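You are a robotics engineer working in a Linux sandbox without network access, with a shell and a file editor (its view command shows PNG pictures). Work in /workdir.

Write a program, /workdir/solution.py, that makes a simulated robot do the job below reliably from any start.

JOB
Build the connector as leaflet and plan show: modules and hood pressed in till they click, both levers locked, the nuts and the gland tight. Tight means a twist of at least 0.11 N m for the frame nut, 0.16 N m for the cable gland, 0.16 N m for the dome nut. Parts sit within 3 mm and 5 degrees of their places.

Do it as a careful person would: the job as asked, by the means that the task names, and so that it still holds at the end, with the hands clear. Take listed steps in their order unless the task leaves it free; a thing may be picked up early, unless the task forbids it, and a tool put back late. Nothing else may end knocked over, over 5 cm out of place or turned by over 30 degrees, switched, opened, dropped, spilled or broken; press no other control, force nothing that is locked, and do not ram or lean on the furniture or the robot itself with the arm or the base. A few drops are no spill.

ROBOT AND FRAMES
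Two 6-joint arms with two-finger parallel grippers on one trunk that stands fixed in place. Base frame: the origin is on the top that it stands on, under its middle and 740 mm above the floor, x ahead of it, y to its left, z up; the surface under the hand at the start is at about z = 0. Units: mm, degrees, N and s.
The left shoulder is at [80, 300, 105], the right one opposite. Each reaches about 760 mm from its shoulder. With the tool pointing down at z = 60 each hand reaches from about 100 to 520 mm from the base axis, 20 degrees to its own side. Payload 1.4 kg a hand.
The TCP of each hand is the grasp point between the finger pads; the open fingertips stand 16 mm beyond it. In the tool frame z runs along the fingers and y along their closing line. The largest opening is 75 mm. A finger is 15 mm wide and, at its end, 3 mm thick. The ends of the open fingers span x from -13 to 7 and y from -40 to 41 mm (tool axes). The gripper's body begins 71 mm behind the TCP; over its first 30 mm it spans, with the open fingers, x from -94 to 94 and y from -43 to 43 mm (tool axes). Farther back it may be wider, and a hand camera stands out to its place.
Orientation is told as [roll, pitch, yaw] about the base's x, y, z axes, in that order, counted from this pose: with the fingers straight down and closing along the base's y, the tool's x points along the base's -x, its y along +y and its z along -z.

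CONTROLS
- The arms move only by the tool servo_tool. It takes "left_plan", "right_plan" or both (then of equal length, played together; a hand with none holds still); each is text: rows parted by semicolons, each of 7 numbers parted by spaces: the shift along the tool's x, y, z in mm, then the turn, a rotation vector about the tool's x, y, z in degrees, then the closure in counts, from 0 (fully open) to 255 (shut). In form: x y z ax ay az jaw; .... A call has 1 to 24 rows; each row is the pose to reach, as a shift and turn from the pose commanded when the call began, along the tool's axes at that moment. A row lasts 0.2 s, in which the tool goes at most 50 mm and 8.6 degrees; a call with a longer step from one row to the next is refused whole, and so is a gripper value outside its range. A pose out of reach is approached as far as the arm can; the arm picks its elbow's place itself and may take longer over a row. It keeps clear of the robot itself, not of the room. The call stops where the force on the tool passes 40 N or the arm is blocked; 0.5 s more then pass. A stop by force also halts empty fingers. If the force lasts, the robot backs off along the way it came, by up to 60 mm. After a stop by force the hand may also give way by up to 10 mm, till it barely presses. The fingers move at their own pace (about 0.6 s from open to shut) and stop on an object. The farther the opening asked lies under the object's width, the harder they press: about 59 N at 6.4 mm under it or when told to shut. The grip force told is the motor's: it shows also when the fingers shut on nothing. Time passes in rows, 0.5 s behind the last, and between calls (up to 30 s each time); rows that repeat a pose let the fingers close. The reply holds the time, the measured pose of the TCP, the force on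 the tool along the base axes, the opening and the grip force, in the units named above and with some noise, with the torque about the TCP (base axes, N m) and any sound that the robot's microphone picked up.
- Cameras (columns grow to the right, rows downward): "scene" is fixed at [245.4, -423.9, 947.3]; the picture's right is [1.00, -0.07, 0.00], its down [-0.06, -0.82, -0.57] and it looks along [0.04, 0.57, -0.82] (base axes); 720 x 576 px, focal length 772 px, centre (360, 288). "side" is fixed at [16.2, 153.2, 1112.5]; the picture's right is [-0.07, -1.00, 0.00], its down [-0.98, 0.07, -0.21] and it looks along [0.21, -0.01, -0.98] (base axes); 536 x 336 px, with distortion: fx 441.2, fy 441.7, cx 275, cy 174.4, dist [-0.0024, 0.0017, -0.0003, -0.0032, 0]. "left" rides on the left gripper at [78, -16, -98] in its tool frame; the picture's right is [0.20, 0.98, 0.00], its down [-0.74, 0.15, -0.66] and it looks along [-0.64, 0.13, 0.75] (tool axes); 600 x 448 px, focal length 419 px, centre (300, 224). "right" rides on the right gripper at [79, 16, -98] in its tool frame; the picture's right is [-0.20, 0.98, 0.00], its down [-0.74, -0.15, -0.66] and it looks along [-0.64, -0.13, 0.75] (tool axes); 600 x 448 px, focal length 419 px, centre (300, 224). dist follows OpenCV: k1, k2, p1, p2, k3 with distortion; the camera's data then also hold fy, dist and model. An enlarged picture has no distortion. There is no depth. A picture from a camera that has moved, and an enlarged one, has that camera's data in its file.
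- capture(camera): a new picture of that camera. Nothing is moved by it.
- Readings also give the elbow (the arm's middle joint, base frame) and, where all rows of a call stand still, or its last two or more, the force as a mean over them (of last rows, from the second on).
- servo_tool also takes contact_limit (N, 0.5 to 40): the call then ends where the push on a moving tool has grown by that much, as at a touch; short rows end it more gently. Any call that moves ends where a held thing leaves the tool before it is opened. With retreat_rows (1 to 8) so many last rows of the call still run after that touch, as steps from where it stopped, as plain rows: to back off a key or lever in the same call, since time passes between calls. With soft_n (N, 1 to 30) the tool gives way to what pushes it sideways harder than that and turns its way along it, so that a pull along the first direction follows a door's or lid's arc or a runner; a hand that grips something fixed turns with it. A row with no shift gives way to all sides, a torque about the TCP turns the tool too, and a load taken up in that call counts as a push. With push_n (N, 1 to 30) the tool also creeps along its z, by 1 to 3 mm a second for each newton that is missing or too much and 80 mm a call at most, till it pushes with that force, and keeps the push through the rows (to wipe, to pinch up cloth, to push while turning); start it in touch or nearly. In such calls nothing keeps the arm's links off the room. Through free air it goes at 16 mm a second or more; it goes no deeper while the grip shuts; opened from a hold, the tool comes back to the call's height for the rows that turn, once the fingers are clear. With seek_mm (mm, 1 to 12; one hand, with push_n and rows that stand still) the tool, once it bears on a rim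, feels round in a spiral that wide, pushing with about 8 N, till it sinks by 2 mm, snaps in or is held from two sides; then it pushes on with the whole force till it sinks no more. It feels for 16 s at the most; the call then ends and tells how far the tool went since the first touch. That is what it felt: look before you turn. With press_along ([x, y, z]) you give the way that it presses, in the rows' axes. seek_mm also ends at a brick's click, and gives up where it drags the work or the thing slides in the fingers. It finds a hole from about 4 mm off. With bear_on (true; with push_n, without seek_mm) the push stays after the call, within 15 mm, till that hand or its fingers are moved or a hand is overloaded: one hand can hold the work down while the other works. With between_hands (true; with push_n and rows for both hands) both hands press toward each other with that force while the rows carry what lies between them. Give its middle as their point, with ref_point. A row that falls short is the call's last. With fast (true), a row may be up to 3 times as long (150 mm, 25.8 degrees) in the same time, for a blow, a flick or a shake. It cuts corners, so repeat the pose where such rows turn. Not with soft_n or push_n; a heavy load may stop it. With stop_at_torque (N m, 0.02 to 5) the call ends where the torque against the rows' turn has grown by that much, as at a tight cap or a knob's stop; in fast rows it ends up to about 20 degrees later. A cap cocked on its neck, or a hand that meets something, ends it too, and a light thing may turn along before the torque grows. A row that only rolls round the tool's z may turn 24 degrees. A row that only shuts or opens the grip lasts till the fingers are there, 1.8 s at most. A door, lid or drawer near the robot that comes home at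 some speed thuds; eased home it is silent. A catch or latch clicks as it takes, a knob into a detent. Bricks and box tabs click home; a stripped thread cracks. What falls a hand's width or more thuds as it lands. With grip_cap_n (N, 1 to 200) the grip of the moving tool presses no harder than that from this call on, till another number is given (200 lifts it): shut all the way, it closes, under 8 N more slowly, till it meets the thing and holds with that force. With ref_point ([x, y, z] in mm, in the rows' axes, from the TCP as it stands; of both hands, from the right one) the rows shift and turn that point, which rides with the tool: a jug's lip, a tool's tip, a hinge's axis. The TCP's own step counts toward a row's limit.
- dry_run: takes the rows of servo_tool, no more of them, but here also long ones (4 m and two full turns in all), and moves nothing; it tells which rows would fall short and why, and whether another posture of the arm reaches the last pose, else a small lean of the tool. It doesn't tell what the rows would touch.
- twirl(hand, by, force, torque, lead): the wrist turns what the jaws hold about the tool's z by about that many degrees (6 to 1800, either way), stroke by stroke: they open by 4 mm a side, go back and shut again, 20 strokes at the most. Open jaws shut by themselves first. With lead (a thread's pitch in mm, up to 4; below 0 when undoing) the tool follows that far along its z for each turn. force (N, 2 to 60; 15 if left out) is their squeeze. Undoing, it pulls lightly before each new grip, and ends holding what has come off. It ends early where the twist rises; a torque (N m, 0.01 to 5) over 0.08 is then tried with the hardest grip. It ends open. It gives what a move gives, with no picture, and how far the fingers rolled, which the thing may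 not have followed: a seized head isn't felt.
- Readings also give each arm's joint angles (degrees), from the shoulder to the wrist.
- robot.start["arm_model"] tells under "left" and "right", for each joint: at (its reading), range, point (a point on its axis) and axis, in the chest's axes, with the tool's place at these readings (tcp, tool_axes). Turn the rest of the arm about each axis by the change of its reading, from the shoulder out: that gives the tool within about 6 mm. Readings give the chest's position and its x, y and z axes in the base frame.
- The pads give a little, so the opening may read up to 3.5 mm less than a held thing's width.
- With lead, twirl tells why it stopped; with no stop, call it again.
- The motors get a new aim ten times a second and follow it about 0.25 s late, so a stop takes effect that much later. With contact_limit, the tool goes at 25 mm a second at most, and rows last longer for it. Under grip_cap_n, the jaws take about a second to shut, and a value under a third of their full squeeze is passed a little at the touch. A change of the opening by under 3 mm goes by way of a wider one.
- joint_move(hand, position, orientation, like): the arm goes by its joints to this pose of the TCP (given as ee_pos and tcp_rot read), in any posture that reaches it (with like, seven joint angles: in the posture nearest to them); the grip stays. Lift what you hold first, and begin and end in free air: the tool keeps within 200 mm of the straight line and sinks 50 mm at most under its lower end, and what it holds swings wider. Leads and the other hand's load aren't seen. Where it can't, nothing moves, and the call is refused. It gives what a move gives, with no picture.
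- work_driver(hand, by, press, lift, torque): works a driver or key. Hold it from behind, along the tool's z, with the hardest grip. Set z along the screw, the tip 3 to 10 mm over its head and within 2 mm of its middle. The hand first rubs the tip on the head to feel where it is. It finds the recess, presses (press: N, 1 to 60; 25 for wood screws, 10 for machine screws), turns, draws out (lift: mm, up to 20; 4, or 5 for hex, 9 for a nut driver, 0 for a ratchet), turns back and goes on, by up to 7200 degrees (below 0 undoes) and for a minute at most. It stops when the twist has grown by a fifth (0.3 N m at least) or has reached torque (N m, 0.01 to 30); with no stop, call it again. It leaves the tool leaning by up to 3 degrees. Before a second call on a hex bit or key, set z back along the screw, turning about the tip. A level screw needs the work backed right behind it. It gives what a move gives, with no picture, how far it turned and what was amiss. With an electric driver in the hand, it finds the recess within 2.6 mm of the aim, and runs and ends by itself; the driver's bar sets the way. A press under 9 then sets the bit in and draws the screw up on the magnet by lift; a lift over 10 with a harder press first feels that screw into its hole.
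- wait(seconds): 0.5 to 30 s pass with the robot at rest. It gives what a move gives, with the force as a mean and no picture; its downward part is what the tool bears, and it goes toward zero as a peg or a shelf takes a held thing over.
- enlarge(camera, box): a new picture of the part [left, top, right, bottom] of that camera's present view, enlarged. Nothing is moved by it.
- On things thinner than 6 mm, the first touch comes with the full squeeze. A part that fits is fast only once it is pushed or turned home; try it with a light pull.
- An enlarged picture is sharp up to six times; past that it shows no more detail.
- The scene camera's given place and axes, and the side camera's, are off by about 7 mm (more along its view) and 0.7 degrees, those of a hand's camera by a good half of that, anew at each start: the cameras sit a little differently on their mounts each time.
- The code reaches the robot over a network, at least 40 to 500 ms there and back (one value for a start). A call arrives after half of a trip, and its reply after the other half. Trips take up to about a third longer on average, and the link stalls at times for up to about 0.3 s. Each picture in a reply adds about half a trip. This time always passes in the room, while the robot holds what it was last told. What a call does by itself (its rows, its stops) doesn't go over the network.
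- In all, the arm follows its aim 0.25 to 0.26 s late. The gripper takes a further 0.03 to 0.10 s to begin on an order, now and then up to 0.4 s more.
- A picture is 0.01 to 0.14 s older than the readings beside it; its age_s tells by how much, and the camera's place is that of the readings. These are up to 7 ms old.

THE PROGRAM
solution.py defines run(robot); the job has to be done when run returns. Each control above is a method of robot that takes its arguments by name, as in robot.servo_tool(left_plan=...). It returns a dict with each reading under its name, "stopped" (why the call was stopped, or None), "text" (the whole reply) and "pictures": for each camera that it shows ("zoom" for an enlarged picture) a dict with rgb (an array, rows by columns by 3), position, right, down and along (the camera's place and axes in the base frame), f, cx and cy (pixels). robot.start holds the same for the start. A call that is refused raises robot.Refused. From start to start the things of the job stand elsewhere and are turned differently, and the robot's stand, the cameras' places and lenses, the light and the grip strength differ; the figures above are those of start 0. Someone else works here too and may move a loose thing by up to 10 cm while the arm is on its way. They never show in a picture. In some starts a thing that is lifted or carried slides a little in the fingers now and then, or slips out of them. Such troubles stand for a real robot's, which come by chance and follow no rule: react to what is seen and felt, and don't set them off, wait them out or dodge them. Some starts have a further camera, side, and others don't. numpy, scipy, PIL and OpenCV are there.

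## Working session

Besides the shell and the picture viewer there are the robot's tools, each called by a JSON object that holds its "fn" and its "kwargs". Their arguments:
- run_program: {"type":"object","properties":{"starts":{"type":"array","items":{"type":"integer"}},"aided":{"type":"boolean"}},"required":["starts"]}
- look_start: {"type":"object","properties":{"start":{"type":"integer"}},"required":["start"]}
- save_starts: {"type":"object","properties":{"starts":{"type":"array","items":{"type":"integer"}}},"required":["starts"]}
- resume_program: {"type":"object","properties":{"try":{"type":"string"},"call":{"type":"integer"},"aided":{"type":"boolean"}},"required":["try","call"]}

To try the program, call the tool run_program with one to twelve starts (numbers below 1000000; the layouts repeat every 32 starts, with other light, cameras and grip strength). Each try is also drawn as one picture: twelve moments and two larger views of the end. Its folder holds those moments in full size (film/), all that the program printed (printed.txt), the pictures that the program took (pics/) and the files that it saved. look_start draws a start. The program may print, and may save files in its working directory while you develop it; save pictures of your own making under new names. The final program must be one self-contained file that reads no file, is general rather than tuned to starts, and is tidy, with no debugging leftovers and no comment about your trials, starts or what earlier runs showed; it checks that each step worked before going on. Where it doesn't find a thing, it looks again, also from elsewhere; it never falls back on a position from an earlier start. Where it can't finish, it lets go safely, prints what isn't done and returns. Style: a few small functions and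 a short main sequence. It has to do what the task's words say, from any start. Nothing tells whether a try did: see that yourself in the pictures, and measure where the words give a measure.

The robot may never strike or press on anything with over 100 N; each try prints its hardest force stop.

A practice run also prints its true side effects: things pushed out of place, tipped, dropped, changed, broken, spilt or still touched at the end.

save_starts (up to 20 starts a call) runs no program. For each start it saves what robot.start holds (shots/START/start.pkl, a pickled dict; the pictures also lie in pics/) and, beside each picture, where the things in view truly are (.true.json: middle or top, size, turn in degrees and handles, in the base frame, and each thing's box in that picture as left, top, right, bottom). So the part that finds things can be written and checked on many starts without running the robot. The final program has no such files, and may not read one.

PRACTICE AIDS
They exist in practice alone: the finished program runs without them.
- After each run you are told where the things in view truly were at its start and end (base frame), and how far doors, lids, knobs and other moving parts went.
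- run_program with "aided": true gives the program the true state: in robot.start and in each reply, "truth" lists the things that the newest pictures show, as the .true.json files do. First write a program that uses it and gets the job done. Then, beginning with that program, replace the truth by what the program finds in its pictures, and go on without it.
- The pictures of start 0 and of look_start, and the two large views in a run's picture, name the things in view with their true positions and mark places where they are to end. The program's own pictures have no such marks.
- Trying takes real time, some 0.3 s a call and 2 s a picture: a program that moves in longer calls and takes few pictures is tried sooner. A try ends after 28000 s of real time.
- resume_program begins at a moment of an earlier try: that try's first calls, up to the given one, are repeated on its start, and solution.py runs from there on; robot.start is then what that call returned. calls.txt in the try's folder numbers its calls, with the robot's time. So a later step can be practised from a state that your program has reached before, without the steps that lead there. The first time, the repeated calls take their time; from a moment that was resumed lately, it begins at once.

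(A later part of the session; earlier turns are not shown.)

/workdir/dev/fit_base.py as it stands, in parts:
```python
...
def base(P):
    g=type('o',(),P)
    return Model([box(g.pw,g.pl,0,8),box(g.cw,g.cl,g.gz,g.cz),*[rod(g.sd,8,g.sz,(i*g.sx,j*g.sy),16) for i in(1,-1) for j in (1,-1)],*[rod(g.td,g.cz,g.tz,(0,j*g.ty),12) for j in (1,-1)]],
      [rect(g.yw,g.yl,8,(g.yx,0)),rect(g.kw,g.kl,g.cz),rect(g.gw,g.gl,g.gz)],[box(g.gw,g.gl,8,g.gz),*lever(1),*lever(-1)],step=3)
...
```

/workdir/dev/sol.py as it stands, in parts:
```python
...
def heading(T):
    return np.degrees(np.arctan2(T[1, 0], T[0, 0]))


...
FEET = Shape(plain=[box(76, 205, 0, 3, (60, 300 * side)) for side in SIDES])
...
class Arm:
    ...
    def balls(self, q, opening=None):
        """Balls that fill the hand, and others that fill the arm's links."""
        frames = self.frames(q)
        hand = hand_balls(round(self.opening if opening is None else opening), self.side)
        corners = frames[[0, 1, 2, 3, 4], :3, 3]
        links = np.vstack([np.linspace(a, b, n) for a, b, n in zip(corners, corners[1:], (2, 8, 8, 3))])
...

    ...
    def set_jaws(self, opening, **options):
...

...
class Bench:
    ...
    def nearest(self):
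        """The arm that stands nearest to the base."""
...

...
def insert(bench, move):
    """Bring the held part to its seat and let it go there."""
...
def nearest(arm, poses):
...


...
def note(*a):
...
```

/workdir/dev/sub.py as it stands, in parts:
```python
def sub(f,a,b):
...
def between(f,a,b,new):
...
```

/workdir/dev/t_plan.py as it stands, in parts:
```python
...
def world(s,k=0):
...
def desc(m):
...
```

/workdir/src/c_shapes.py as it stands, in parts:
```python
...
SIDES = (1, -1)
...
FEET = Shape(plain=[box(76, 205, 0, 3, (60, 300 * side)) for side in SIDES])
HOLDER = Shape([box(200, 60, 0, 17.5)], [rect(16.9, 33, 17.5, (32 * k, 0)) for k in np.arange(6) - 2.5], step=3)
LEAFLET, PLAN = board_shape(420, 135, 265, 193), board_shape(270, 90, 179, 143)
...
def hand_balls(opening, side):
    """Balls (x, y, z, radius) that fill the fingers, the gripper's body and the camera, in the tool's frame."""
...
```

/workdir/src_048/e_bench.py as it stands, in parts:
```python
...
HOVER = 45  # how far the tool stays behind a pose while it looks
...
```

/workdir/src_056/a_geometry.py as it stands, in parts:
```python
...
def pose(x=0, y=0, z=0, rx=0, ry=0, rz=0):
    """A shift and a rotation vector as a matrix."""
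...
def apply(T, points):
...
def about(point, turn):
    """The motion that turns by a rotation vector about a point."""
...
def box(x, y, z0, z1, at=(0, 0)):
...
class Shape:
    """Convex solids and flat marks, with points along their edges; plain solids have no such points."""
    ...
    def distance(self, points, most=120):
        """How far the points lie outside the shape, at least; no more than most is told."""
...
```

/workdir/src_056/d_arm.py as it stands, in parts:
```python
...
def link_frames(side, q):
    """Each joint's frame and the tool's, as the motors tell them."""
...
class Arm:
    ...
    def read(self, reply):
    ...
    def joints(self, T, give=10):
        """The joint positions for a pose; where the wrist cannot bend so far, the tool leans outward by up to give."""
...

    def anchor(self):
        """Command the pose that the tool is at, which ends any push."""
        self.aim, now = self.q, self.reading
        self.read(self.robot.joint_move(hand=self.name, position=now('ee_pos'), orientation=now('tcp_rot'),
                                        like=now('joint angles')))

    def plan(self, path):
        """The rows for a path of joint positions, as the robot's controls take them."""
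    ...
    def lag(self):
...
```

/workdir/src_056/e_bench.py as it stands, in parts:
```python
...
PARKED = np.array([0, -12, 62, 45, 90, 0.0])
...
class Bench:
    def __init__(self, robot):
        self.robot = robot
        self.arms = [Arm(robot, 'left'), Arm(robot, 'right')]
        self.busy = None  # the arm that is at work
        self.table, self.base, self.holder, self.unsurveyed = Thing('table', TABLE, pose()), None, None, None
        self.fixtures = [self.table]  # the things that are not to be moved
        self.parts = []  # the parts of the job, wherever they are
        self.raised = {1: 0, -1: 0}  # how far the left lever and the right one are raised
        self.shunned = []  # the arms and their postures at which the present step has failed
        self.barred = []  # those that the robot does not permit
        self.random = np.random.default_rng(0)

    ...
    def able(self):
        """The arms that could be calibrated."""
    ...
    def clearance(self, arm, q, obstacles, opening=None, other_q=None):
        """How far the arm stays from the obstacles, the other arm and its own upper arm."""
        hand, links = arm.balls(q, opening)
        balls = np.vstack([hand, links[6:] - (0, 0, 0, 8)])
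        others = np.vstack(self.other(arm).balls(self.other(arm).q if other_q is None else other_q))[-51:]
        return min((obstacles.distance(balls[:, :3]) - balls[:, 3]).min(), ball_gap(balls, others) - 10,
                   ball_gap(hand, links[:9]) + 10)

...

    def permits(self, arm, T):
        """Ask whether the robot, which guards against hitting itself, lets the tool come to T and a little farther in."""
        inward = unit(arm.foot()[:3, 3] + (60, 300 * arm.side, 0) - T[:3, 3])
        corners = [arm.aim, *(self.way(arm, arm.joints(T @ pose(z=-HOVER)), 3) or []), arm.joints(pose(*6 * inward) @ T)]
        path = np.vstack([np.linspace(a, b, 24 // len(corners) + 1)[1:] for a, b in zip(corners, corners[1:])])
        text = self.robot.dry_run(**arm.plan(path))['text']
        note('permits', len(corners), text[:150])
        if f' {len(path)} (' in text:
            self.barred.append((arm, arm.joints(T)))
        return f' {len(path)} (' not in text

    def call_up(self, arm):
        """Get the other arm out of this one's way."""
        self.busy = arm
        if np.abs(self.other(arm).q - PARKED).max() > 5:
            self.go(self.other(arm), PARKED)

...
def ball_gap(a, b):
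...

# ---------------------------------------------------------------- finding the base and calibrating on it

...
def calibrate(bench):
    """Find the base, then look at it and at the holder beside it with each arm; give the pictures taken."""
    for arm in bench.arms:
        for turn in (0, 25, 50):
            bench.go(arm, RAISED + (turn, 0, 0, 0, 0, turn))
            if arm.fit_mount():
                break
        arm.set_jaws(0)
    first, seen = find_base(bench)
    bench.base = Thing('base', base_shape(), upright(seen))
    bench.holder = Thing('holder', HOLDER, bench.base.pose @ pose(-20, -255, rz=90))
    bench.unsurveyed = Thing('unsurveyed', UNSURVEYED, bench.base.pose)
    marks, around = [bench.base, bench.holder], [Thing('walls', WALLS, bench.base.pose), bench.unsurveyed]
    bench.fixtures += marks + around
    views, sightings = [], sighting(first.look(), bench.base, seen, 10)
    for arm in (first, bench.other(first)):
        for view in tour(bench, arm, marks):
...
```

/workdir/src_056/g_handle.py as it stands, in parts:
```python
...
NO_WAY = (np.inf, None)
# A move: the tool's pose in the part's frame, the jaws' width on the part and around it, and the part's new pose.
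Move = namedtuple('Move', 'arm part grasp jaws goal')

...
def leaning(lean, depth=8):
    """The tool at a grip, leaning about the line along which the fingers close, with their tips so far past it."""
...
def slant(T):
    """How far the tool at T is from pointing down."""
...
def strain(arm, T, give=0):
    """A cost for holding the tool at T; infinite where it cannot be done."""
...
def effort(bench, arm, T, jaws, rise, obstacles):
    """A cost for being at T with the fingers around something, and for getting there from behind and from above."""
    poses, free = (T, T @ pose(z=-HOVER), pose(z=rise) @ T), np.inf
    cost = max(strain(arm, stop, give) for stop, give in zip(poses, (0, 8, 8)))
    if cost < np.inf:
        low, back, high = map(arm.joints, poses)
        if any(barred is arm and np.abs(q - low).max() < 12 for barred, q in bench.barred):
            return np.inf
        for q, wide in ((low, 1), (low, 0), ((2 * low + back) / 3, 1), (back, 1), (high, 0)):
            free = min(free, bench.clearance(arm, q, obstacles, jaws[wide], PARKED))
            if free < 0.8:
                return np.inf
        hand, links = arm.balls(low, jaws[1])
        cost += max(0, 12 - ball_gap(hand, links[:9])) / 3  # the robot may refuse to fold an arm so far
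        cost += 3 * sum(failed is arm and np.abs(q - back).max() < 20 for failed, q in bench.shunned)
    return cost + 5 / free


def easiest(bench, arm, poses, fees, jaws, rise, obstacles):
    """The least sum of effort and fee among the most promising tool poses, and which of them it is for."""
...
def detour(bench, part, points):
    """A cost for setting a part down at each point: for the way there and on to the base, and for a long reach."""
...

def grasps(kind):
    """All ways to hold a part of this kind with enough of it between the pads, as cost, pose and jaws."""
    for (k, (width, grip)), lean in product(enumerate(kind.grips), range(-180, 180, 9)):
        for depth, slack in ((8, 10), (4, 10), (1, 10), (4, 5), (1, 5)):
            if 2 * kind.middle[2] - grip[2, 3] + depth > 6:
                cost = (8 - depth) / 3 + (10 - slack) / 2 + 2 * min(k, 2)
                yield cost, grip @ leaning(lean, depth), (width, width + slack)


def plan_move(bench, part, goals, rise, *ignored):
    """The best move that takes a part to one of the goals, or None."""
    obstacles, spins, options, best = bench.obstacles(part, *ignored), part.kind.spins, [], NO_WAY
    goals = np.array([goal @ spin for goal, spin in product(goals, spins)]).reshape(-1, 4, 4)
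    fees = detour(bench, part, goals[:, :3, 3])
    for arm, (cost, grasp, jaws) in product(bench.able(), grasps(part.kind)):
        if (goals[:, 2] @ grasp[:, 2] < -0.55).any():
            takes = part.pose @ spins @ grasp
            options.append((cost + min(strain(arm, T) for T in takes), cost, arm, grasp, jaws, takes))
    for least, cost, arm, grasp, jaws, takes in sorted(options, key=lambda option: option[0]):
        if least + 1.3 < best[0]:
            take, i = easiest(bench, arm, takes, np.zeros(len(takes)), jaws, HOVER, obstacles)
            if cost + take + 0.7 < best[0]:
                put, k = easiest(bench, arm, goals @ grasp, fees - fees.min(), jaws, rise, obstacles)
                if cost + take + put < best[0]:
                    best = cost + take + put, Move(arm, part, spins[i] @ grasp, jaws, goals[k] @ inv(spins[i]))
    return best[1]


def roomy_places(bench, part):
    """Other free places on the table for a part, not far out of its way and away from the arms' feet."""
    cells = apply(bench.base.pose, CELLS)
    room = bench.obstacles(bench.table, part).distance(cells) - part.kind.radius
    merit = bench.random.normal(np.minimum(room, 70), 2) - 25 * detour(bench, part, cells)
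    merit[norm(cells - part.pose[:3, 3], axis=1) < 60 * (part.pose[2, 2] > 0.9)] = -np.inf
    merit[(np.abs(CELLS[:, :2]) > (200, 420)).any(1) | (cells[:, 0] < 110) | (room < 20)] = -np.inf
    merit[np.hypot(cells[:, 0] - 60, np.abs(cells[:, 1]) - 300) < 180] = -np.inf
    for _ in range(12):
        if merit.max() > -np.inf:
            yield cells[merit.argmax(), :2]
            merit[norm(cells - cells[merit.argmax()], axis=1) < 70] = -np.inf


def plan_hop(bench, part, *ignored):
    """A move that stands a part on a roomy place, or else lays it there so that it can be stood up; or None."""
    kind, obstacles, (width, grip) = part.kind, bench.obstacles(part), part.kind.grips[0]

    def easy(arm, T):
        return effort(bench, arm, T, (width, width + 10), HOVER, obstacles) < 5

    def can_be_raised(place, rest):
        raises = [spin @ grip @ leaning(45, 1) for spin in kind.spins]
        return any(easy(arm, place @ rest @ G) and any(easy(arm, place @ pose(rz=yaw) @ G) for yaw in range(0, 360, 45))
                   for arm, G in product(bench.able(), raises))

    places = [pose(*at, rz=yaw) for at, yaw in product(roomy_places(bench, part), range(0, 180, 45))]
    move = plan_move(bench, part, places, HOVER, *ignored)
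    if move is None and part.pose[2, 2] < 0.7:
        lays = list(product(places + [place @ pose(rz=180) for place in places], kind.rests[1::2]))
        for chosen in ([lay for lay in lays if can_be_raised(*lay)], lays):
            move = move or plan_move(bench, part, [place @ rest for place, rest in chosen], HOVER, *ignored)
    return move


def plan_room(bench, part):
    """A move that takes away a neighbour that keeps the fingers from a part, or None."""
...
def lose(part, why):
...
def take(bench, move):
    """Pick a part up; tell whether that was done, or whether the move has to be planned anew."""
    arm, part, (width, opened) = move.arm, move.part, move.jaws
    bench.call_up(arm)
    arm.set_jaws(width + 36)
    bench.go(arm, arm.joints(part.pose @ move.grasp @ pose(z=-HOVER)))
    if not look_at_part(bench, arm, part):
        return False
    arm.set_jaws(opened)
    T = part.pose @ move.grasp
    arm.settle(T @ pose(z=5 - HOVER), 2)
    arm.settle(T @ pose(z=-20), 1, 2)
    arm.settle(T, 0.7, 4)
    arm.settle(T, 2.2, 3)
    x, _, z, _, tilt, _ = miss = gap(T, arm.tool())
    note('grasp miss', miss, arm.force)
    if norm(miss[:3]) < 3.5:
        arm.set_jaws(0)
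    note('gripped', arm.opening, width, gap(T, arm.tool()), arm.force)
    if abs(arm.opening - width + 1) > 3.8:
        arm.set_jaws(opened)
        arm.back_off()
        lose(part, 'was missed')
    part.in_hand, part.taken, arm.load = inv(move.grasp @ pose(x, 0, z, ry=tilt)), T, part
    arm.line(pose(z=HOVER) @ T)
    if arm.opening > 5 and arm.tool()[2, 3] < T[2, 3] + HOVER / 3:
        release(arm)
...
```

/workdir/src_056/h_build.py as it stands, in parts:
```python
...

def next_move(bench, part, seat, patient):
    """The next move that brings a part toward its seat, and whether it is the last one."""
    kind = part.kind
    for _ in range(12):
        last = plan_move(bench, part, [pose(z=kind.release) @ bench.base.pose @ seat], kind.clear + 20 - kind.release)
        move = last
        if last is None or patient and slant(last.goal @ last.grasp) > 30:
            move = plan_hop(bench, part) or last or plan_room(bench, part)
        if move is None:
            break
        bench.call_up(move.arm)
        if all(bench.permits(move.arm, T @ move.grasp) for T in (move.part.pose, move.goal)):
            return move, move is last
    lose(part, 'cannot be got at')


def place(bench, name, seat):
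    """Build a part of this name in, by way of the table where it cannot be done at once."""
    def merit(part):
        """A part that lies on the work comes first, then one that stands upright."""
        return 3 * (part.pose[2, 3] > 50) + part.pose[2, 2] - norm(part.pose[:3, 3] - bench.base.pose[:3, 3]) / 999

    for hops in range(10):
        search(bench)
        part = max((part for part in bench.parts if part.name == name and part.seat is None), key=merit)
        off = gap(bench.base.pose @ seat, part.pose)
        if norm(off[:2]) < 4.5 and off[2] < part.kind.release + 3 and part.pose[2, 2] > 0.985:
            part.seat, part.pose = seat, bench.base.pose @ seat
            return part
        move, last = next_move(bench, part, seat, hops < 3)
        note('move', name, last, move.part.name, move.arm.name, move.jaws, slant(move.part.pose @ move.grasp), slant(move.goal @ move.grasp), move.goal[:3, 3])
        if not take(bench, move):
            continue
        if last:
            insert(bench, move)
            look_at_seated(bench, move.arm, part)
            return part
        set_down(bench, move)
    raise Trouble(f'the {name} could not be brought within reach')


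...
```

```bash
cd /workdir && python3 - <<'EOF'
import sys,re;sys.path.insert(0,'dev')
from sub import *
sub('d_arm.py','''    def anchor(self):
        """Command the pose that the tool is at, which ends any push."""
        self.aim, now = self.q, self.reading
        self.read(self.robot.joint_move(hand=self.name, position=now('ee_pos'), orientation=now('tcp_rot'),
                                        like=now('joint angles')))
''','''    def guard(self, q, opening=None):
        """About how far the hand stays from where the robot stops it, to keep it off its foot and its upper arm."""
        frames, hand = link_frames(self.side, q), hand_balls(round(self.opening if opening is None else opening), self.side)
        points, upper = apply(frames[-1], hand[:, :3]), apply(frames[1], np.linspace((4, 0, 0), (-36, 0, 264), 14))
        return (np.minimum(GUARDED.distance(points), cdist(points, upper).min(1) - 35) - hand[:, 3]).min()

    def permits(self, T):
        """Ask whether the robot lets the tool go on to T."""
        path = np.linspace(self.aim, self.joints(T) + self.lag(), 7)[1:]
        return 'short' not in self.robot.dry_run(**self.plan(path))['text']

    def anchor(self):
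        """Command the pose that the tool is at, which ends any push; close to its own body the robot refuses that."""
        self.aim, now = self.q, self.reading
        with suppress(self.robot.Refused):
            self.read(self.robot.joint_move(hand=self.name, position=now('ee_pos'), orientation=now('tcp_rot'),
                                            like=now('joint angles')))
''')
sub('c_shapes.py',"HOLDER = Shape(","GUARDED = Shape(plain=[box(64, 200, 0, 58, (60, 300 * side)) for side in SIDES])  # the robot keeps its hands out of these\nHOLDER = Shape(")
sub('e_bench.py','''other arm and its own upper arm."""''','''other arm and its own body."""''')
sub('e_bench.py',"                   ball_gap(hand, links[:9]) + 10)","                   arm.guard(q, opening) + 4)")
between('e_bench.py','    def permits(self, arm, T):','    def call_up(self, arm):','')
sub('e_bench.py',"# those that the robot does not permit","# those at which a part could not be reached")
EOF
head -30 src/a_geometry.py; grep -n "ball_gap\|links\[:9\]\|permits\|barred" src/*; cat dev/t_plan.py
```

```text
"""Build the modular connector with two arms and their hand cameras.

Every part is found by fitting its edges in the pictures. The same fits, on the fixed base, correct
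the arms' readings. Poses are 4 x 4 matrices in the robot's frame; units are mm, degrees and N.
"""
import math
from collections import namedtuple
from functools import cached_property, lru_cache
from itertools import chain, product

import cv2
import numpy as np
from numpy.linalg import inv, norm
from scipy.spatial import ConvexHull
from scipy.spatial.distance import cdist


class Trouble(Exception):
    """A step did not work."""


class Missing(Trouble):
    """A part is nowhere to be seen."""


# ---------------------------------------------------------------- geometry

def pose(x=0, y=0, z=0, rx=0, ry=0, rz=0):
    """A shift and a rotation vector as a matrix."""
    angle = math.hypot(rx, ry, rz) or 1e-12
src/d_arm.py:118:    def permits(self, T):
src/e_bench.py:35:        self.barred = []  # those at which a part could not be reached
src/e_bench.py:69:        return min((obstacles.distance(balls[:, :3]) - balls[:, 3]).min(), ball_gap(balls, others) - 10,
src/e_bench.py:159:def ball_gap(a, b):
src/g_handle.py:35:        if any(barred is arm and np.abs(q - low).max() < 12 for barred, q in bench.barred):
src/g_handle.py:42:        cost += max(0, 12 - ball_gap(hand, links[:9])) / 3  # the robot may refuse to fold an arm so far
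src/h_build.py:162:        if all(bench.permits(move.arm, T @ move.grasp) for T in (move.part.pose, move.goal)):
import sys;sys.path.insert(0,'/workdir/dev')
from sol import *
import sol
from multiprocessing import Pool
TRUTH=pickle.load(open('/workdir/truth_all.pkl','rb'))
DEV['out']=open('/dev/null','w')
class Done(Exception): pass
def stop(*a,**k): raise Done(a)
def world(s,k=0):
    R=type('R',(),dict(start=pickle.load(open(f'/workdir/shots/{s}/start.pkl','rb'))))
    rng=np.random.default_rng(100*s+k)
    b=Bench(R);B=true_base(s);b.base=Thing('base',base_shape(),B);b.holder=Thing('holder',HOLDER,B@pose(-20,-255,rz=90))
    b.fixtures+=[b.base,b.holder,Thing('walls',WALLS,B)];b.permits=lambda *a:True;b.call_up=lambda a:setattr(b,'busy',a)
    for a in b.arms: a.table=1;a.q=PARKED;a.errors=rng.normal(0,ERRORS*.8)*(k>0)
    for t in TRUTH[s]:
        n=NAMES.get(t['name'],t['name'])
        if n in KINDS:
            K=KINDS[n];T=pose(*t['centre'][:2],max(0,t['foot_top_z'][0]),rz=t['yaw']-90*(n in('frame','hood')))
            if t['tilt']>40: T=T@pose(rz=180*((T[:3,0]@B[:3,0]*((T[:3,3]-B[:3,3])@B[:3,0])<0)+k))@K.laid(pose(ry=t['tilt']))
            b.parts.append(Part(K,T))
        if n in('leaflet','module plan'): b.fixtures.append(Thing(n,LEAFLET if n=='leaflet' else PLAN,pose(*t['centre'][:2],rz=t['yaw']+90)@pose(-t['size'][1]/2)))
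    return b
def desc(m):
    a=m.part.pose@m.grasp;c=m.goal@m.grasp
    return '%s%d/%d%s'%(m.arm.name[0],round(slant(a)),round(slant(c)),('' if m.jaws[0]==m.part.kind.grips[0][0] else 'w%d'%m.jaws[0])+'s'*(m.jaws[1]-m.jaws[0]<7))
def sim(s,k=0):
    b=world(s,k);out=[];t0=time.process_time();seen=set()
    for a in b.arms: a.set_jaws=stop;a.line=stop
    for label,f,*a in steps(b):
        if label in seen: continue
        seen.add(label)
        if f is lock:
            side=a[0]
            try: lift(b,side)
            except Done: pass
            except Trouble: out.append('NOLEVER')
            b.raised[side]=35;b.base.shape=base_shape(b.raised[1],b.raised[-1]);continue
        name,seat=a;o=name[0]+name[-1]+':'
        for _ in range(8):
            parts=[p for p in b.parts if p.name==name and p.seat is None]
            if not parts: break
            part=max(parts,key=lambda part: part.pose[2, 2] - norm(part.pose[:3, 3] - b.base.pose[:3, 3]) / 999)
            try: m,last=next_move(b,part,seat,_<3)
            except Trouble: o+='FAIL';break
            o+=('[%s]'%m.part.name if m.part is not part else '')+desc(m)+'>'*(not last);m.part.pose=m.goal;b.busy=m.arm
            if last: break
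        else: o+='LOOP'
        if not parts: b.parts.append(part:=Part(KINDS[name]))
        part.seat=seat;part.pose=b.base.pose@seat
        try:
            if name in THREADS:
                A,arc=widest_arc(b,part,*THREADS[name][1:]);o+='_SHORT%d'%len(arc)*(len(arc)<14);screw(b,part)
            elif name=='hood' or 'module' in name: press_home(b,part)
        except Done: pass
        except Trouble as e: o+='NO(%s)'%e
        out.append(o.replace('l0/0','l').replace('r0/0','r'))
    print(s,k,' '.join(o for o in out if o.startswith('hd') or o.count('>')>1 or any(w in o for w in('FAIL','NO','LOOP','SHORT','/36','/45','[')) and o.count('>')!=1 or any(w in o for w in('FAIL','NO','LOOP','SHORT'))),'%.0fs'%(time.process_time()-t0),flush=True)
if __name__=='__main__':
    Pool(2).starmap(sim,[s if isinstance(s,tuple) else (s,) for s in eval(sys.argv[1])],1)
```

```bash
cd /workdir && python3 - <<'EOF'
import sys,re;sys.path.insert(0,'dev')
from sub import *
sub('a_geometry.py',"from functools","from contextlib import suppress\nfrom functools")
sub('e_bench.py','''        return min((obstacles.distance(balls[:, :3]) - balls[:, 3]).min(), ball_gap(balls, others) - 10,
                   arm.guard(q, opening) + 4)''','''        return min((obstacles.distance(balls[:, :3]) - balls[:, 3]).min(), arm.guard(q, opening) + 4,
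                   (cdist(balls[:, :3], others[:, :3]) - balls[:, 3:] - others[:, 3]).min() - 10)''')
between('e_bench.py','def ball_gap(a, b):','# ---------------------------------------------------------------- finding the base','')
sub('g_handle.py','''# A move: the tool's pose in the part's frame, the jaws' width on the part and around it, and the part's new pose.
Move = namedtuple('Move', 'arm part grasp jaws goal')''','''# A move: the tool's pose in the part's frame before the jaws shut and after, their width on the part and
# around it, and the part's new pose.
Move = namedtuple('Move', 'arm part reach grasp jaws goal')''')
between('g_handle.py','        for q, wide in ((low, 1)','        cost += 3 * sum(failed','''        for q, opening in ((low, jaws[1]), (low, jaws[0]), ((2 * low + back) / 3, jaws[1]),
                           (back, min(75, jaws[0] + 36)), (high, jaws[0])):
            free = min(free, bench.clearance(arm, q, obstacles, opening, PARKED))
            if free < 0.8:
                return np.inf
        cost += max(0, 12 - arm.guard(low, jaws[1])) / 2
''')
between('g_handle.py','def grasps(kind):','def roomy_places','''def grasps(kind):
    """All ways to hold a part of this kind with enough of it between the pads, as cost, reach, grasp and jaws.

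    Where there is no room otherwise, the fingers come at it aslant and tip it as they shut.
    """
    for (k, (width, grip)), lean in product(enumerate(kind.grips), range(-180, 180, 9)):
        for depth, slack, tip in ((8, 10, 0), (4, 10, 0), (1, 10, 0), (4, 5, 0), (1, 5, 0), (4, 17, 15), (4, 17, -15)):
            if 2 * kind.middle[2] - grip[2, 3] + depth > 6:
                cost, grasp = (8 - depth) / 3 + abs(10 - slack) / 2 + 2 * min(k, 2), grip @ leaning(lean, depth)
                yield cost, grasp @ about((0, 0, 16 - depth), (tip, 0, 0)), grasp, (width, width + slack)


def plan_move(bench, part, goals, rise, *ignored):
    """The best move that takes a part to one of the goals, or None."""
    obstacles, spins, options, best = bench.obstacles(part, *ignored), part.kind.spins, [], NO_WAY
    goals = np.array([goal @ spin for goal, spin in product(goals, spins)]).reshape(-1, 4, 4)
    fees = detour(bench, part, goals[:, :3, 3])
    for arm, (cost, reach, grasp, jaws) in product(bench.able(), grasps(part.kind)):
        if (goals[:, 2] @ grasp[:, 2] < -0.55).any():
            least = cost + min(strain(arm, T) for T in part.pose @ spins @ reach)
            options.append((least, cost, arm, reach, grasp, jaws))
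    for least, cost, arm, reach, grasp, jaws in sorted(options, key=lambda option: option[0]):
        if least + 1.3 < best[0]:
            take, i = easiest(bench, arm, part.pose @ spins @ reach, np.zeros(len(spins)), jaws, HOVER, obstacles)
            if cost + take + 0.7 < best[0]:
                put, k = easiest(bench, arm, goals @ grasp, fees - fees.min(), jaws, rise, obstacles)
                if cost + take + put < best[0]:
                    move = Move(arm, part, spins[i] @ reach, spins[i] @ grasp, jaws, goals[k] @ inv(spins[i]))
                    best = cost + take + put, move
    return best[1]


''')
sub('g_handle.py',"arm.joints(part.pose @ move.grasp @ pose(z=-HOVER))","arm.joints(part.pose @ move.reach @ pose(z=-HOVER))")
sub('g_handle.py','''    T = part.pose @ move.grasp
''','''    T = part.pose @ move.reach
    if not arm.permits(T @ pose(z=2)):
        note('not permitted', arm.guard(arm.joints(T)))
        bench.barred.append((arm, arm.joints(T)))
        return False
''')
sub('g_handle.py','''        arm.set_jaws(0)
    note('gripped\'''','''        arm.set_jaws(0)
    else:
        bench.barred.append((arm, arm.joints(T)))
    note('gripped\'''')
between('h_build.py','def next_move(','def place(bench','''def next_move(bench, part, seat, patient):
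    """The next move that brings a part toward its seat, and whether it is the last one."""
    kind = part.kind
    move = last = plan_move(bench, part, [pose(z=kind.release) @ bench.base.pose @ seat], kind.clear + 20 - kind.release)
    if last is None or patient and slant(last.goal @ last.grasp) > 30:
        move = plan_hop(bench, part) or last or plan_room(bench, part)
    if move is None:
        bench.barred = []
        lose(part, 'cannot be got at')
    return move, move is last


''')
sub('h_build.py',"slant(move.part.pose @ move.grasp)","slant(move.part.pose @ move.reach), move.arm.guard(move.arm.joints(move.part.pose @ move.reach), move.jaws[1])")
s=open('dev/t_plan.py').read()
s=s.replace("a=m.part.pose@m.grasp;","a=m.part.pose@m.reach;g=m.arm.guard(m.arm.joints(a),m.jaws[1]);").replace("+'s'*(m.jaws[1]-m.jaws[0]<7))","+'s'*(m.jaws[1]-m.jaws[0]<7)+'[T]'*(m.jaws[1]-m.jaws[0]>12)+'[g%d]'%g*int(g<10))")
s=s.replace("if o.startswith('hd') or o.count('>')>1 or","if '[' in o or o.count('>')>1 or")
open('dev/t_plan.py','w').write(s)
EOF
python3 build.py dev/m_full.py; nproc; time python3 dev/t_plan.py "[(s,1) for s in range(32)]"
```

```text
2101 lines
2
1 1  25s
0 1  32s
2 1  28s
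3 1 pe:r>r36/54>r9/9 36s
4 1 se:l>l36/54>l 28s
5 1  24s
6 1 se:ls>l45/45>l9/9 35s
7 1  29s
8 1 ae:l17/9[T] 41s
9 1  25s
10 1  21s
11 1 pe:r>l45/45>l18/18 32s
12 1 ae:lw35>l45/45>l 23s
13 1 pe:l9/9[g8] 18s
14 1  21s
15 1 se:[bung]r27/27>r54/54w14>r18/18 se:r>r45/45>r 22s
16 1 ae:l17/9[T] 26s
17 1  21s
18 1 ft:l27/27[g7]>l9/9 25s
19 1 se:l23/18[T][g-2] 23s
21 1  28s
20 1 pe:l18/18>l9/9w35>l36/54>l9/9 se:l23/18[T] 47s
22 1  27s
23 1  27s
24 1  24s
25 1  19s
26 1  18s
27 1  15s
29 1 fe:l15/0[T] 19s
28 1  24s
30 1 se:r31/27[T] 18s
31 1 ae:r23/18[T][g6] ae:l>l36/54>l9/9 25s
real	7m4.026s
user	13m39.847s
sys	0m6.248s
```

```bash
cd /workdir && python3 - <<'EOF'
import sys,re;sys.path.insert(0,'dev')
from sub import *
between('g_handle.py','def grasps(kind):','    obstacles, spins, options, best','''def grasps(kind, aslant):
    """All ways to hold a part of this kind with enough of it between the pads, as cost, reach, grasp and jaws.

    Fingers that come aslant need less room on one side, and tip the part as they shut.
    """
    manners = [(8, 10, 0), (4, 10, 0), (1, 10, 0), (4, 5, 0), (1, 5, 0)] + [(4, 17, 15), (4, 17, -15)] * aslant
    for (k, (width, grip)), lean, (depth, slack, tip) in product(enumerate(kind.grips), range(-180, 180, 9), manners):
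        if 2 * kind.middle[2] - grip[2, 3] + depth > 6:
            cost, grasp = (8 - depth) / 3 + abs(10 - slack) / 2 + 2 * min(k, 2), grip @ leaning(lean, depth)
            yield cost, grasp @ about((0, 0, 16 - depth), (tip, 0, 0)), grasp, (width, width + slack)


def plan_move(bench, part, goals, rise, *ignored, aslant=False):
    """The best move that takes a part to one of the goals, or None."""
''')
sub('g_handle.py',"grasps(part.kind))","grasps(part.kind, aslant))")
sub('g_handle.py',"move = plan_move(bench, part, places, HOVER, *ignored)","move = plan_move(bench, part, places, HOVER, *ignored, aslant=part.pose[2, 2] > 0.9)")
EOF
python3 build.py dev/m_full.py; time python3 dev/t_plan.py "[(s,k) for s in (19,24,8,20,31,18) for k in (1,2)]"
cat > dev/t_near.py <<'EOF'
from t_plan import *
def one(k):
    rng=np.random.default_rng(k);s=int(rng.integers(32));b=world(s,1+k%3)
    part=[p for p in b.parts if p.name!='hood' and p.name!='frame'][rng.integers(11)%(len(b.parts)-2)]
    side=b.nearest().side
    for _ in range(99):
        az,r=rng.uniform(-100,100),rng.uniform(70,135);T=pose(60,300*side,rz=az)@pose(r,rz=rng.uniform(0,360))
        c=apply(T,part.kind.corners)
        if FEET.distance(c*(1,1,0)).min()>8 and b.obstacles(part,b.table).distance(c).min()>15: break
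    part.pose=T;m=plan_hop(b,part)
    print(k,s,part.name,'az %.0f r %.0f yaw %.0f'%(az*side,r,heading(T)),(T[:2,3]-(60,300*side)).round(),desc(m) if m else 'NONE',flush=True)
if __name__=='__main__': Pool(2).map(one,range(int(sys.argv[1])),1)
EOF
cd dev && time timeout 400 python3 t_near.py 50
```

```text
2101 lines
24 1  22smultiprocessing.pool.RemoteTraceback: 
"""
Traceback (most recent call last):
  File "/workdir/dev/t_plan.py", line 43, in sim
    try: m,last=next_move(b,part,seat,_<3)
                ~~~~~~~~~^^^^^^^^^^^^^^^^^
  File "/workdir/dev/sol.py", line 1743, in next_move
    move = plan_hop(bench, part) or last or plan_room(bench, part)
           ~~~~~~~~^^^^^^^^^^^^^
  File "/workdir/dev/sol.py", line 1451, in plan_hop
    move = plan_move(bench, part, places, HOVER, *ignored, aslant=part.pose[2, 2] > 0.9)
  File "/workdir/dev/sol.py", line 1409, in plan_move
    for arm, (cost, reach, grasp, jaws) in product(bench.able(), grasps(part.kind, aslant)):
                                           ~~~~~~~^^^^^^^^^^^^^^^^^^^^^^^^^^^^^^^^^^^^^^^^^
  File "/workdir/dev/sol.py", line 1397, in grasps
    manners = [(8, 10, 0), (4, 10, 0), (1, 10, 0), (4, 5, 0), (1, 5, 0)] + [(4, 17, 15), (4, 17, -15)] * aslant
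                                                                           ~~~~~~~~~~~~~~~~~~~~~~~~~~~~^~~~~~~~
TypeError: can't multiply sequence by non-int of type 'numpy.bool'
"""

The above exception was the direct cause of the following exception:

Traceback (most recent call last):
  File "/workdir/dev/t_plan.py", line 59, in <module>
    Pool(2).starmap(sim,[s if isinstance(s,tuple) else (s,) for s in eval(sys.argv[1])],1)
    ~~~~~~~~~~~~~~~^^^^^^^^^^^^^^^^^^^^^^^^^^^^^^^^^^^^^^^^^^^^^^^^^^^^^^^^^^^^^^^^^^^^^^^
TypeError: can't multiply sequence by non-int of type 'numpy.bool'

real	0m51.544s
user	1m36.667s
sys	0m2.175s
multiprocessing.pool.RemoteTraceback: 
"""
Traceback (most recent call last):
  File "/workdir/dev/t_near.py", line 10, in one
    part.pose=T;m=plan_hop(b,part)
                  ~~~~~~~~^^^^^^^^
  File "/workdir/dev/sol.py", line 1451, in plan_hop
    move = plan_move(bench, part, places, HOVER, *ignored, aslant=part.pose[2, 2] > 0.9)
  File "/workdir/dev/sol.py", line 1409, in plan_move
    for arm, (cost, reach, grasp, jaws) in product(bench.able(), grasps(part.kind, aslant)):
                                           ~~~~~~~^^^^^^^^^^^^^^^^^^^^^^^^^^^^^^^^^^^^^^^^^
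  File "/workdir/dev/sol.py", line 1397, in grasps
    manners = [(8, 10, 0), (4, 10, 0), (1, 10, 0), (4, 5, 0), (1, 5, 0)] + [(4, 17, 15), (4, 17, -15)] * aslant
                                                                           ~~~~~~~~~~~~~~~~~~~~~~~~~~~~^~~~~~~~
TypeError: can't multiply sequence by non-int of type 'numpy.bool'
"""

The above exception was the direct cause of the following exception:

Traceback (most recent call last):
  File "/workdir/dev/t_near.py", line 12, in <module>
    if __name__=='__main__': Pool(2).map(one,range(int(sys.argv[1])),1)
                             ~~~~~~~~~~~^^^^^^^^^^^^^^^^^^^^^^^^^^^^^^^
TypeError: can't multiply sequence by non-int of type 'numpy.bool'

real	0m3.947s
user	0m6.090s
sys	0m1.069s
```

```bash
cd /workdir && sed -i 's/aslant=part.pose\[2, 2\] > 0.9/aslant=True/' src/g_handle.py && python3 build.py dev/m_full.py; time python3 dev/t_plan.py "[(s,k) for s in (19,24,20,31,18) for k in (1,2)]"; cd dev && time timeout 380 python3 t_near.py 50
```

```text
2101 lines
19 2 se:l18/18[g0] 21s
19 1 se:l23/18w14[T][g0]>l 24s
24 1  23s
24 2 se:r[g-2] 25s
20 2 se:r9/9[g6] pe:l>l36/54>l9/9 31s
20 1 pe:l18/18>l9/9w35>l36/54>l9/9 40s
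31 2  17s
31 1 ae:r18/18[g-1] ae:l>l36/54>l9/9 20s
18 1 ft:l27/27[g7]>l9/9 24s
18 2 ft:l23/18[T]>l 22s
1 15 signal module az 38 r 98 yaw -100 [ 77. -60.] r45/45w14
0 27 air module az 46 r 105 yaw 23 [73. 76.] l9/9w14[g5]
2 26 frame nut az 40 r 123 yaw -7 [ 94. -80.] r0/0
3 25 bung az 53 r 122 yaw 157 [ 74. -97.] r0/0
4 23 dome nut az 2 r 133 yaw 31 [133.   5.] l0/0
5 21 power module az 30 r 85 yaw -173 [73. 43.] l31/27w14[T][g4]
7 30 signal module az 40 r 127 yaw -38 [ 97. -81.] r0/0w14
6 14 signal module az -31 r 94 yaw 103 [ 80. -49.] l18/18w14[g6]
8 23 power module az -25 r 77 yaw 147 [ 69. -33.] l39/36w14[T]
9 13 gland az -3 r 74 yaw -1 [74. -4.] l36/36[g6]
10 24 dome nut az -51 r 124 yaw 27 [78. 96.] r0/0
11 4 frame nut az -70 r 130 yaw -45 [  44. -123.] l9/9
13 28 gland az -85 r 132 yaw 136 [  12. -131.] l18/18[g6]
14 4 gland az -28 r 116 yaw -78 [102. -54.] l0/0
12 19 frame nut az -77 r 128 yaw -128 [  29. -125.] l9/9[g0]
16 17 signal module az 14 r 76 yaw 111 [ 74. -18.] r27/27
17 23 gland az 22 r 118 yaw 28 [109.  45.] l0/0
15 29 air module az -14 r 80 yaw -87 [77. 20.] r39/36[T][g0]
18 28 air module az 43 r 88 yaw 73 [64. 61.] l0/0
19 18 air module az -38 r 117 yaw -117 [ 92. -72.] l9/9[g8]
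21 9 power module az 21 r 116 yaw 53 [108.  42.] l9/9
20 28 power module az -8 r 78 yaw -180 [ 77. -11.] l15/0[T][g3]
22 24 air module az -21 r 73 yaw -167 [68. 27.] r31/27[T][g0]
23 1 air module az -28 r 78 yaw 69 [69. 37.] r27/27w14[g5]
24 12 power module az -19 r 107 yaw 163 [102. -35.] l9/9w14
25 16 frame nut az 53 r 130 yaw -179 [ 77. 104.] l0/0
26 27 signal module az 1 r 92 yaw -12 [92.  2.] l36/36w14
27 0 air module az 86 r 121 yaw 90 [  8. 121.] l27/27
28 21 gland az -34 r 123 yaw -100 [102. -69.] l0/0
29 29 bung az -1 r 104 yaw 97 [104.   2.] r0/0
31 17 gland az -18 r 134 yaw -88 [127.  42.] r0/0
30 3 frame nut az 14 r 76 yaw -161 [ 74. -19.] r18/18
33 28 air module az 14 r 129 yaw 105 [125.  31.] l0/0
34 2 bung az -3 r 121 yaw -46 [121.  -7.] l0/0
32 28 frame nut az 14 r 95 yaw 131 [92. 24.] l18/18
36 12 frame nut az -20 r 128 yaw 125 [120. -45.] l0/0
35 3 power module az 28 r 70 yaw -13 [ 62. -33.] r39/36w14[T][g5]
37 5 air module az -32 r 74 yaw -75 [63. 40.] r17/9w14[T][g7]
38 7 signal module az 50 r 117 yaw 178 [ 75. -90.] r0/0w14
40 17 power module az -39 r 131 yaw 60 [102.  82.] r0/0w14
39 31 signal module az 8 r 79 yaw 118 [78. 11.] l45/45w14[g9]
42 2 power module az -12 r 126 yaw -121 [123. -27.] l9/9
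41 21 dome nut az 20 r 92 yaw -116 [86. 32.] l27/27
43 16 air module az 17 r 85 yaw -72 [81. 25.] l45/45w14[g4]
45 29 signal module az -6 r 120 yaw -62 [119.  12.] r18/18
44 21 frame nut az -48 r 96 yaw -59 [ 64. -72.] r45/45
47 3 power module az -51 r 100 yaw 88 [63. 78.] r9/9w14
48 4 air module az 19 r 103 yaw -91 [98. 34.] l18/18
49 1 power module az -19 r 95 yaw -117 [90. 31.] r9/9w14
46 16 gland az -35 r 86 yaw -91 [ 71. -49.] l18/18[g-2]
real	2m6.818s
user	4m7.773s
sys	0m2.086s

real	0m34.645s
user	1m6.082s
sys	0m1.390s
```

```bash
cd /workdir && grep -v " drive " runs/056_start178/dbg.txt | grep -B45 -A12 "TROUBLE" | cut -c1-170 | head -90; for r in 178 181 182 183; do grep -E "dip|shows" runs/056_start$r/dbg.txt | cut -c1-120 | tr '\n' '|'; grep -A4 dipped runs/056_start$r/dbg.txt | grep -E "lower|seek" | cut -c1-120; echo; done
```

```text
#138 part frame nut 0.89 [-3.11 0.49 2.44 0.61 0.42 -5.44]
#143 grasp miss [-0.02 -0.09 -0.59 -0.08 -0.36 0.13] [-0.10 -0.10 1.60]
#144 gripped 14.50 16 [-0.44 -0.57 -0.39 -0.21 -0.46 0.28] [0.20 0.50 1.40]
#148 load frame nut 0.54 [0.24 0.20 0.55 0.08 -0.24 -0.00] 14.50
#155 permits 3 left hand would fall short: row 1, 2, 3, 4, 5, 6, 7, 8, 9, 10, 11, 12, 13, 14, 15, 16 (row 1: the arm would meet the robot's body; short by 7.0 mm and
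#156 permits 3 left hand would fall short: row 1, 2, 3, 4, 5, 6, 7, 8, 9, 10, 11, 12, 13, 14, 15, 16 (row 1: the arm would meet the robot's body; short by 6.0 mm and
#157 permits 3 left hand would fall short: row 1, 2, 3, 4, 5, 6, 7, 8, 9, 10, 11, 12, 13, 14, 15, 16 (row 1: the arm would meet the robot's body; short by 11.0 mm an
#158 permits 3 left hand would fall short: row 1 (row 1: the arm would meet the robot's body; short by 5.0 mm and 6.0 degrees; another posture of the arm reaches the
#159 permits 3 left hand would fall short: row 1, 2, 3, 4, 5, 6, 7, 8, 9, 10, 11, 12, 13, 14, 15, 16 (row 1: the arm would meet the robot's body; short by 19.0 mm an
#160 permits 3 left hand would fall short: row 1, 2, 3, 4, 5, 6, 7, 8, 9, 10, 11, 12, 13, 14, 15, 16 (row 1: the arm would meet the robot's body; short by 13.0 mm an
#161 permits 3 left hand would fall short: row 1 (row 1: the arm would meet the robot's body; short by 5.0 mm and 6.0 degrees; another posture of the arm reaches the
#162 permits 3 left hand would fall short: row 1, 2, 3, 4, 5, 6, 7, 8, 9, 10, 11, 12, 13, 14, 15, 16 (row 1: the arm would meet the robot's body; short by 17.0 mm an
#163 permits 3 left hand would fall short: row 1 (row 1: the arm would meet the robot's body; short by 5.0 mm and 6.0 degrees; another posture of the arm reaches the
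#164 permits 3 left hand would fall short: row 1, 2, 3, 4, 5, 6, 7, 8, 9, 10, 11, 12, 13, 14, 15, 16 (row 1: the arm would meet the robot's body; short by 21.0 mm an
#165 permits 3 left hand would fall short: row 1 (row 1: the arm would meet the robot's body; short by 5.0 mm and 6.0 degrees; another posture of the arm reaches the
#166 permits 3 left hand would fall short: row 1, 2, 3, 4, 5, 6, 7, 8, 9, 10, 11, 12, 13, 14, 15, 16 (row 1: the arm would meet the robot's body; short by 16.0 mm an
#167 permits 3 left hand would fall short: row 1 (row 1: the arm would meet the robot's body; short by 5.0 mm and 6.0 degrees; another posture of the arm reaches the
#168 permits 3 left hand would fall short: row 1, 2, 3, 4, 5, 6, 7, 8, 9, 10, 11, 12, 13, 14, 15, 16 (row 1: the arm would meet the robot's body; short by 24.0 mm an
#169 permits 3 left hand would fall short: row 1 (row 1: the arm would meet the robot's body; short by 5.0 mm and 6.0 degrees; another posture of the arm reaches the
#170 permits 3 left hand would fall short: row 1, 2 (row 1: the arm would meet the robot's body; short by 16.0 mm and 8.0 degrees; another posture of the arm reaches
#170 move frame nut True frame nut left (16, 26) 0.00 0.00 [277.5 160.0 75.0]
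#173 part frame nut 0.75 [-2.40 1.04 -0.16 -0.44 0.03 5.72]
#182 grasp miss [0.08 0.42 -0.25 -0.00 -0.16 -0.07] [-1.40 3.20 -1.80]
#183 gripped 14.70 16 [-0.42 0.31 -0.35 0.11 -0.07 0.23] [-0.50 0.60 -0.20]
#186 load frame nut 0.62 [0.12 0.30 -0.01 -0.61 0.29 -0.00] 14.70
#186 work 0.58 [0.88 1.46 0.58 0.05 0.08 0.26]
#189 load frame nut 0.65 [0.15 0.61 -0.58 0.50 -0.36 0.00] 14.70
#189 work 0.58 [0.14 2.04 0.86 0.02 0.12 0.10]
#191 lower 9.50 10.48 [1.21 -0.69 10.5 -0.23 0.06 0.01] [1.20 -0.90 1.40]
#192 lower 3.00 9.98 [0.87 -0.97 9.98 -0.18 0.15 0.11] [2.40 -2.30 10.3]
#195 seek 10.64 [-0.70 -2.08 10.6 -0.27 2.88 -0.57] [-1.10 1.20 -3.10]
#197 load frame nut 0.65 [-0.03 0.15 -0.21 -0.13 0.36 0.00] 14.70
#197 work 0.57 [0.46 3.11 0.93 0.08 0.08 0.21]
#200 load frame nut 0.67 [0.06 0.09 -0.10 0.14 -0.18 0.01] 14.70
#200 work 0.55 [-0.39 2.69 0.02 0.05 0.11 0.14]
#206 lower 9.50 10.90 [-0.46 -0.30 10.9 0.01 0.12 -0.02] [0.60 -1.80 -1.70]
#207 lower 3.00 10.33 [-0.22 0.29 10.3 0.27 0.43 -0.11] [2.80 -2.70 8.10]
#210 seek 10.90 [-1.75 0.37 10.9 -0.10 3.32 -0.51] [1.00 -1.30 1.50]
#212 load frame nut 0.65 [-0.12 -0.15 0.23 -0.04 0.22 0.00] 14.70
#212 work 0.56 [0.34 3.11 1.22 0.06 0.11 0.13]
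#216 load frame nut 0.67 [0.16 0.21 -0.37 0.00 -0.33 -0.00] 14.70
#216 work 0.54 [0.67 2.98 1.09 0.03 0.03 0.28]
#220 lower 9.50 11.66 [-0.13 0.41 11.7 0.03 0.34 0.15] [0.10 1.10 -0.70]
#221 lower 3.00 9.35 [-0.99 0.81 9.35 0.07 0.43 0.14] [1.00 -0.50 5.30]
#224 seek 10.08 [-2.81 1.16 10.1 0.80 3.87 -0.63] [-0.80 1.70 -1.00]
#225 TROUBLE the frame nut does not go in
#231 permits 3 every row is in reach
#232 permits 3 left hand would fall short: row 7, 8, 9, 10, 11, 12, 13, 14, 15, 16 (row 7: joint 6 at its end (1 is at the shoulder); short by 13.0 mm and 156.0 degr
#233 permits 3 every row is in reach
#234 permits 3 every row is in reach
#234 move frame nut True frame nut left (16, 26) 0.39 0.00 [277.5 160.0 75.0]
#237 part frame nut 0.79 [-0.39 -1.89 0.18 -0.03 -0.06 3.62]
#244 grasp miss [0.13 1.12 -0.54 -0.01 -0.26 0.23] [0.50 -1.00 0.40]
#245 gripped 14.40 16 [0.07 0.56 -0.56 0.09 -0.16 0.23] [0.10 0.30 -0.20]
#248 load frame nut 0.57 [0.24 0.41 -0.80 -0.35 -0.17 -0.01] 14.30
#248 work 0.52 [1.37 1.46 0.14 0.08 0.01 0.30]
#252 load frame nut 0.59 [0.11 0.29 -0.33 0.06 -0.31 -0.00] 14.30
#252 work 0.51 [1.22 1.34 0.21 0.12 -0.02 0.32]
#818 shows 1093|#820 shows 36|#820 shows 464|#820 shows 872|#828 dip -1 -1.50 25 [2.48 -0.75 27.5 -0.15 -9.33 0.05] [-0.70 -0.10 -1.70]|#829 dip -1 -1.50 17 [1.17 1.58 16.1 0.04 -8.95 0.01] [-0.70 -1.20 -1.20]|#830 dipped [0.66 -1.38 11.3 0.15 -0.73 -0.14] [-1.50 0.50 -4.50]|#831 lower 5.00 6.51 [0.84 0.70 6.51 -0.22 0.02 0.03] [2.10 -2.30 0.10]
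#832 lower -1.00 -0.22 [-0.96 0.35 -0.22 -0.00 0.02 -0.08] [1.90 -0.20 2.00]

#704 shows 1131|#706 shows 43|#706 shows 283|#706 shows 723|#714 dip -1 -1.50 25 [2.74 -1.18 27.9 -0.18 -9.40 -0.09] [1.20 -1.30 -1.00]|#715 dip -1 -1.50 17 [1.34 0.72 17.0 -0.08 -9.02 0.08] [0.20 -1.30 -2.10]|#716 dipped [0.43 -0.94 10.6 0.08 -0.94 0.08] [-2.10 -0.10 -2.90]|#717 lower 5.00 6.38 [1.41 0.28 6.38 0.12 -0.27 0.06] [-1.10 -0.70 -0.70]
#718 lower -1.00 -0.02 [0.46 1.04 -0.02 -0.12 0.10 0.04] [-1.50 -0.60 -0.10]

#700 shows 14|#700 shows 204|#700 shows 613|#702 shows 1106|#710 dip 1 -1.50 25 [-2.32 -1.41 26.4 -0.28 9.06 0.14] [3.80 0.00 0.00]|#711 dip 1 -1.50 17 [-1.27 0.35 16.4 0.05 8.79 -0.06] [0.90 0.40 -2.40]|#712 dipped [-0.99 0.66 11.1 0.16 1.25 0.13] [-1.20 -0.10 -3.00]|#713 lower 5.00 6.33 [-1.19 0.30 6.33 -0.31 -0.09 -0.12] [-0.10 0.70 -1.80]
#714 lower -1.00 0.38 [-0.65 -0.63 0.38 -0.10 -0.01 -0.14] [3.10 -0.70 -1.00]

#693 shows 1315|#695 shows 514|#705 dip -1 -1.50 25 [1.30 0.14 24.8 -0.12 -8.88 -0.26] [1.20 -2.10 -1.20]|#706 dip -1 -1.50 17 [1.31 -0.38 16.1 -0.02 -9.07 -0.34] [0.60 0.40 -1.90]|#707 dipped [1.11 0.11 11.9 0.16 -0.92 0.11] [-3.30 2.10 -5.30]|#708 lower 5.00 8.29 [1.28 -0.89 8.29 -0.27 -0.35 0.23] [-4.20 -0.10 -2.70]
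#709 lower -1.00 7.10 [1.24 -1.33 7.10 -0.46 -0.65 0.06] [1.10 -0.70 4.40]
```

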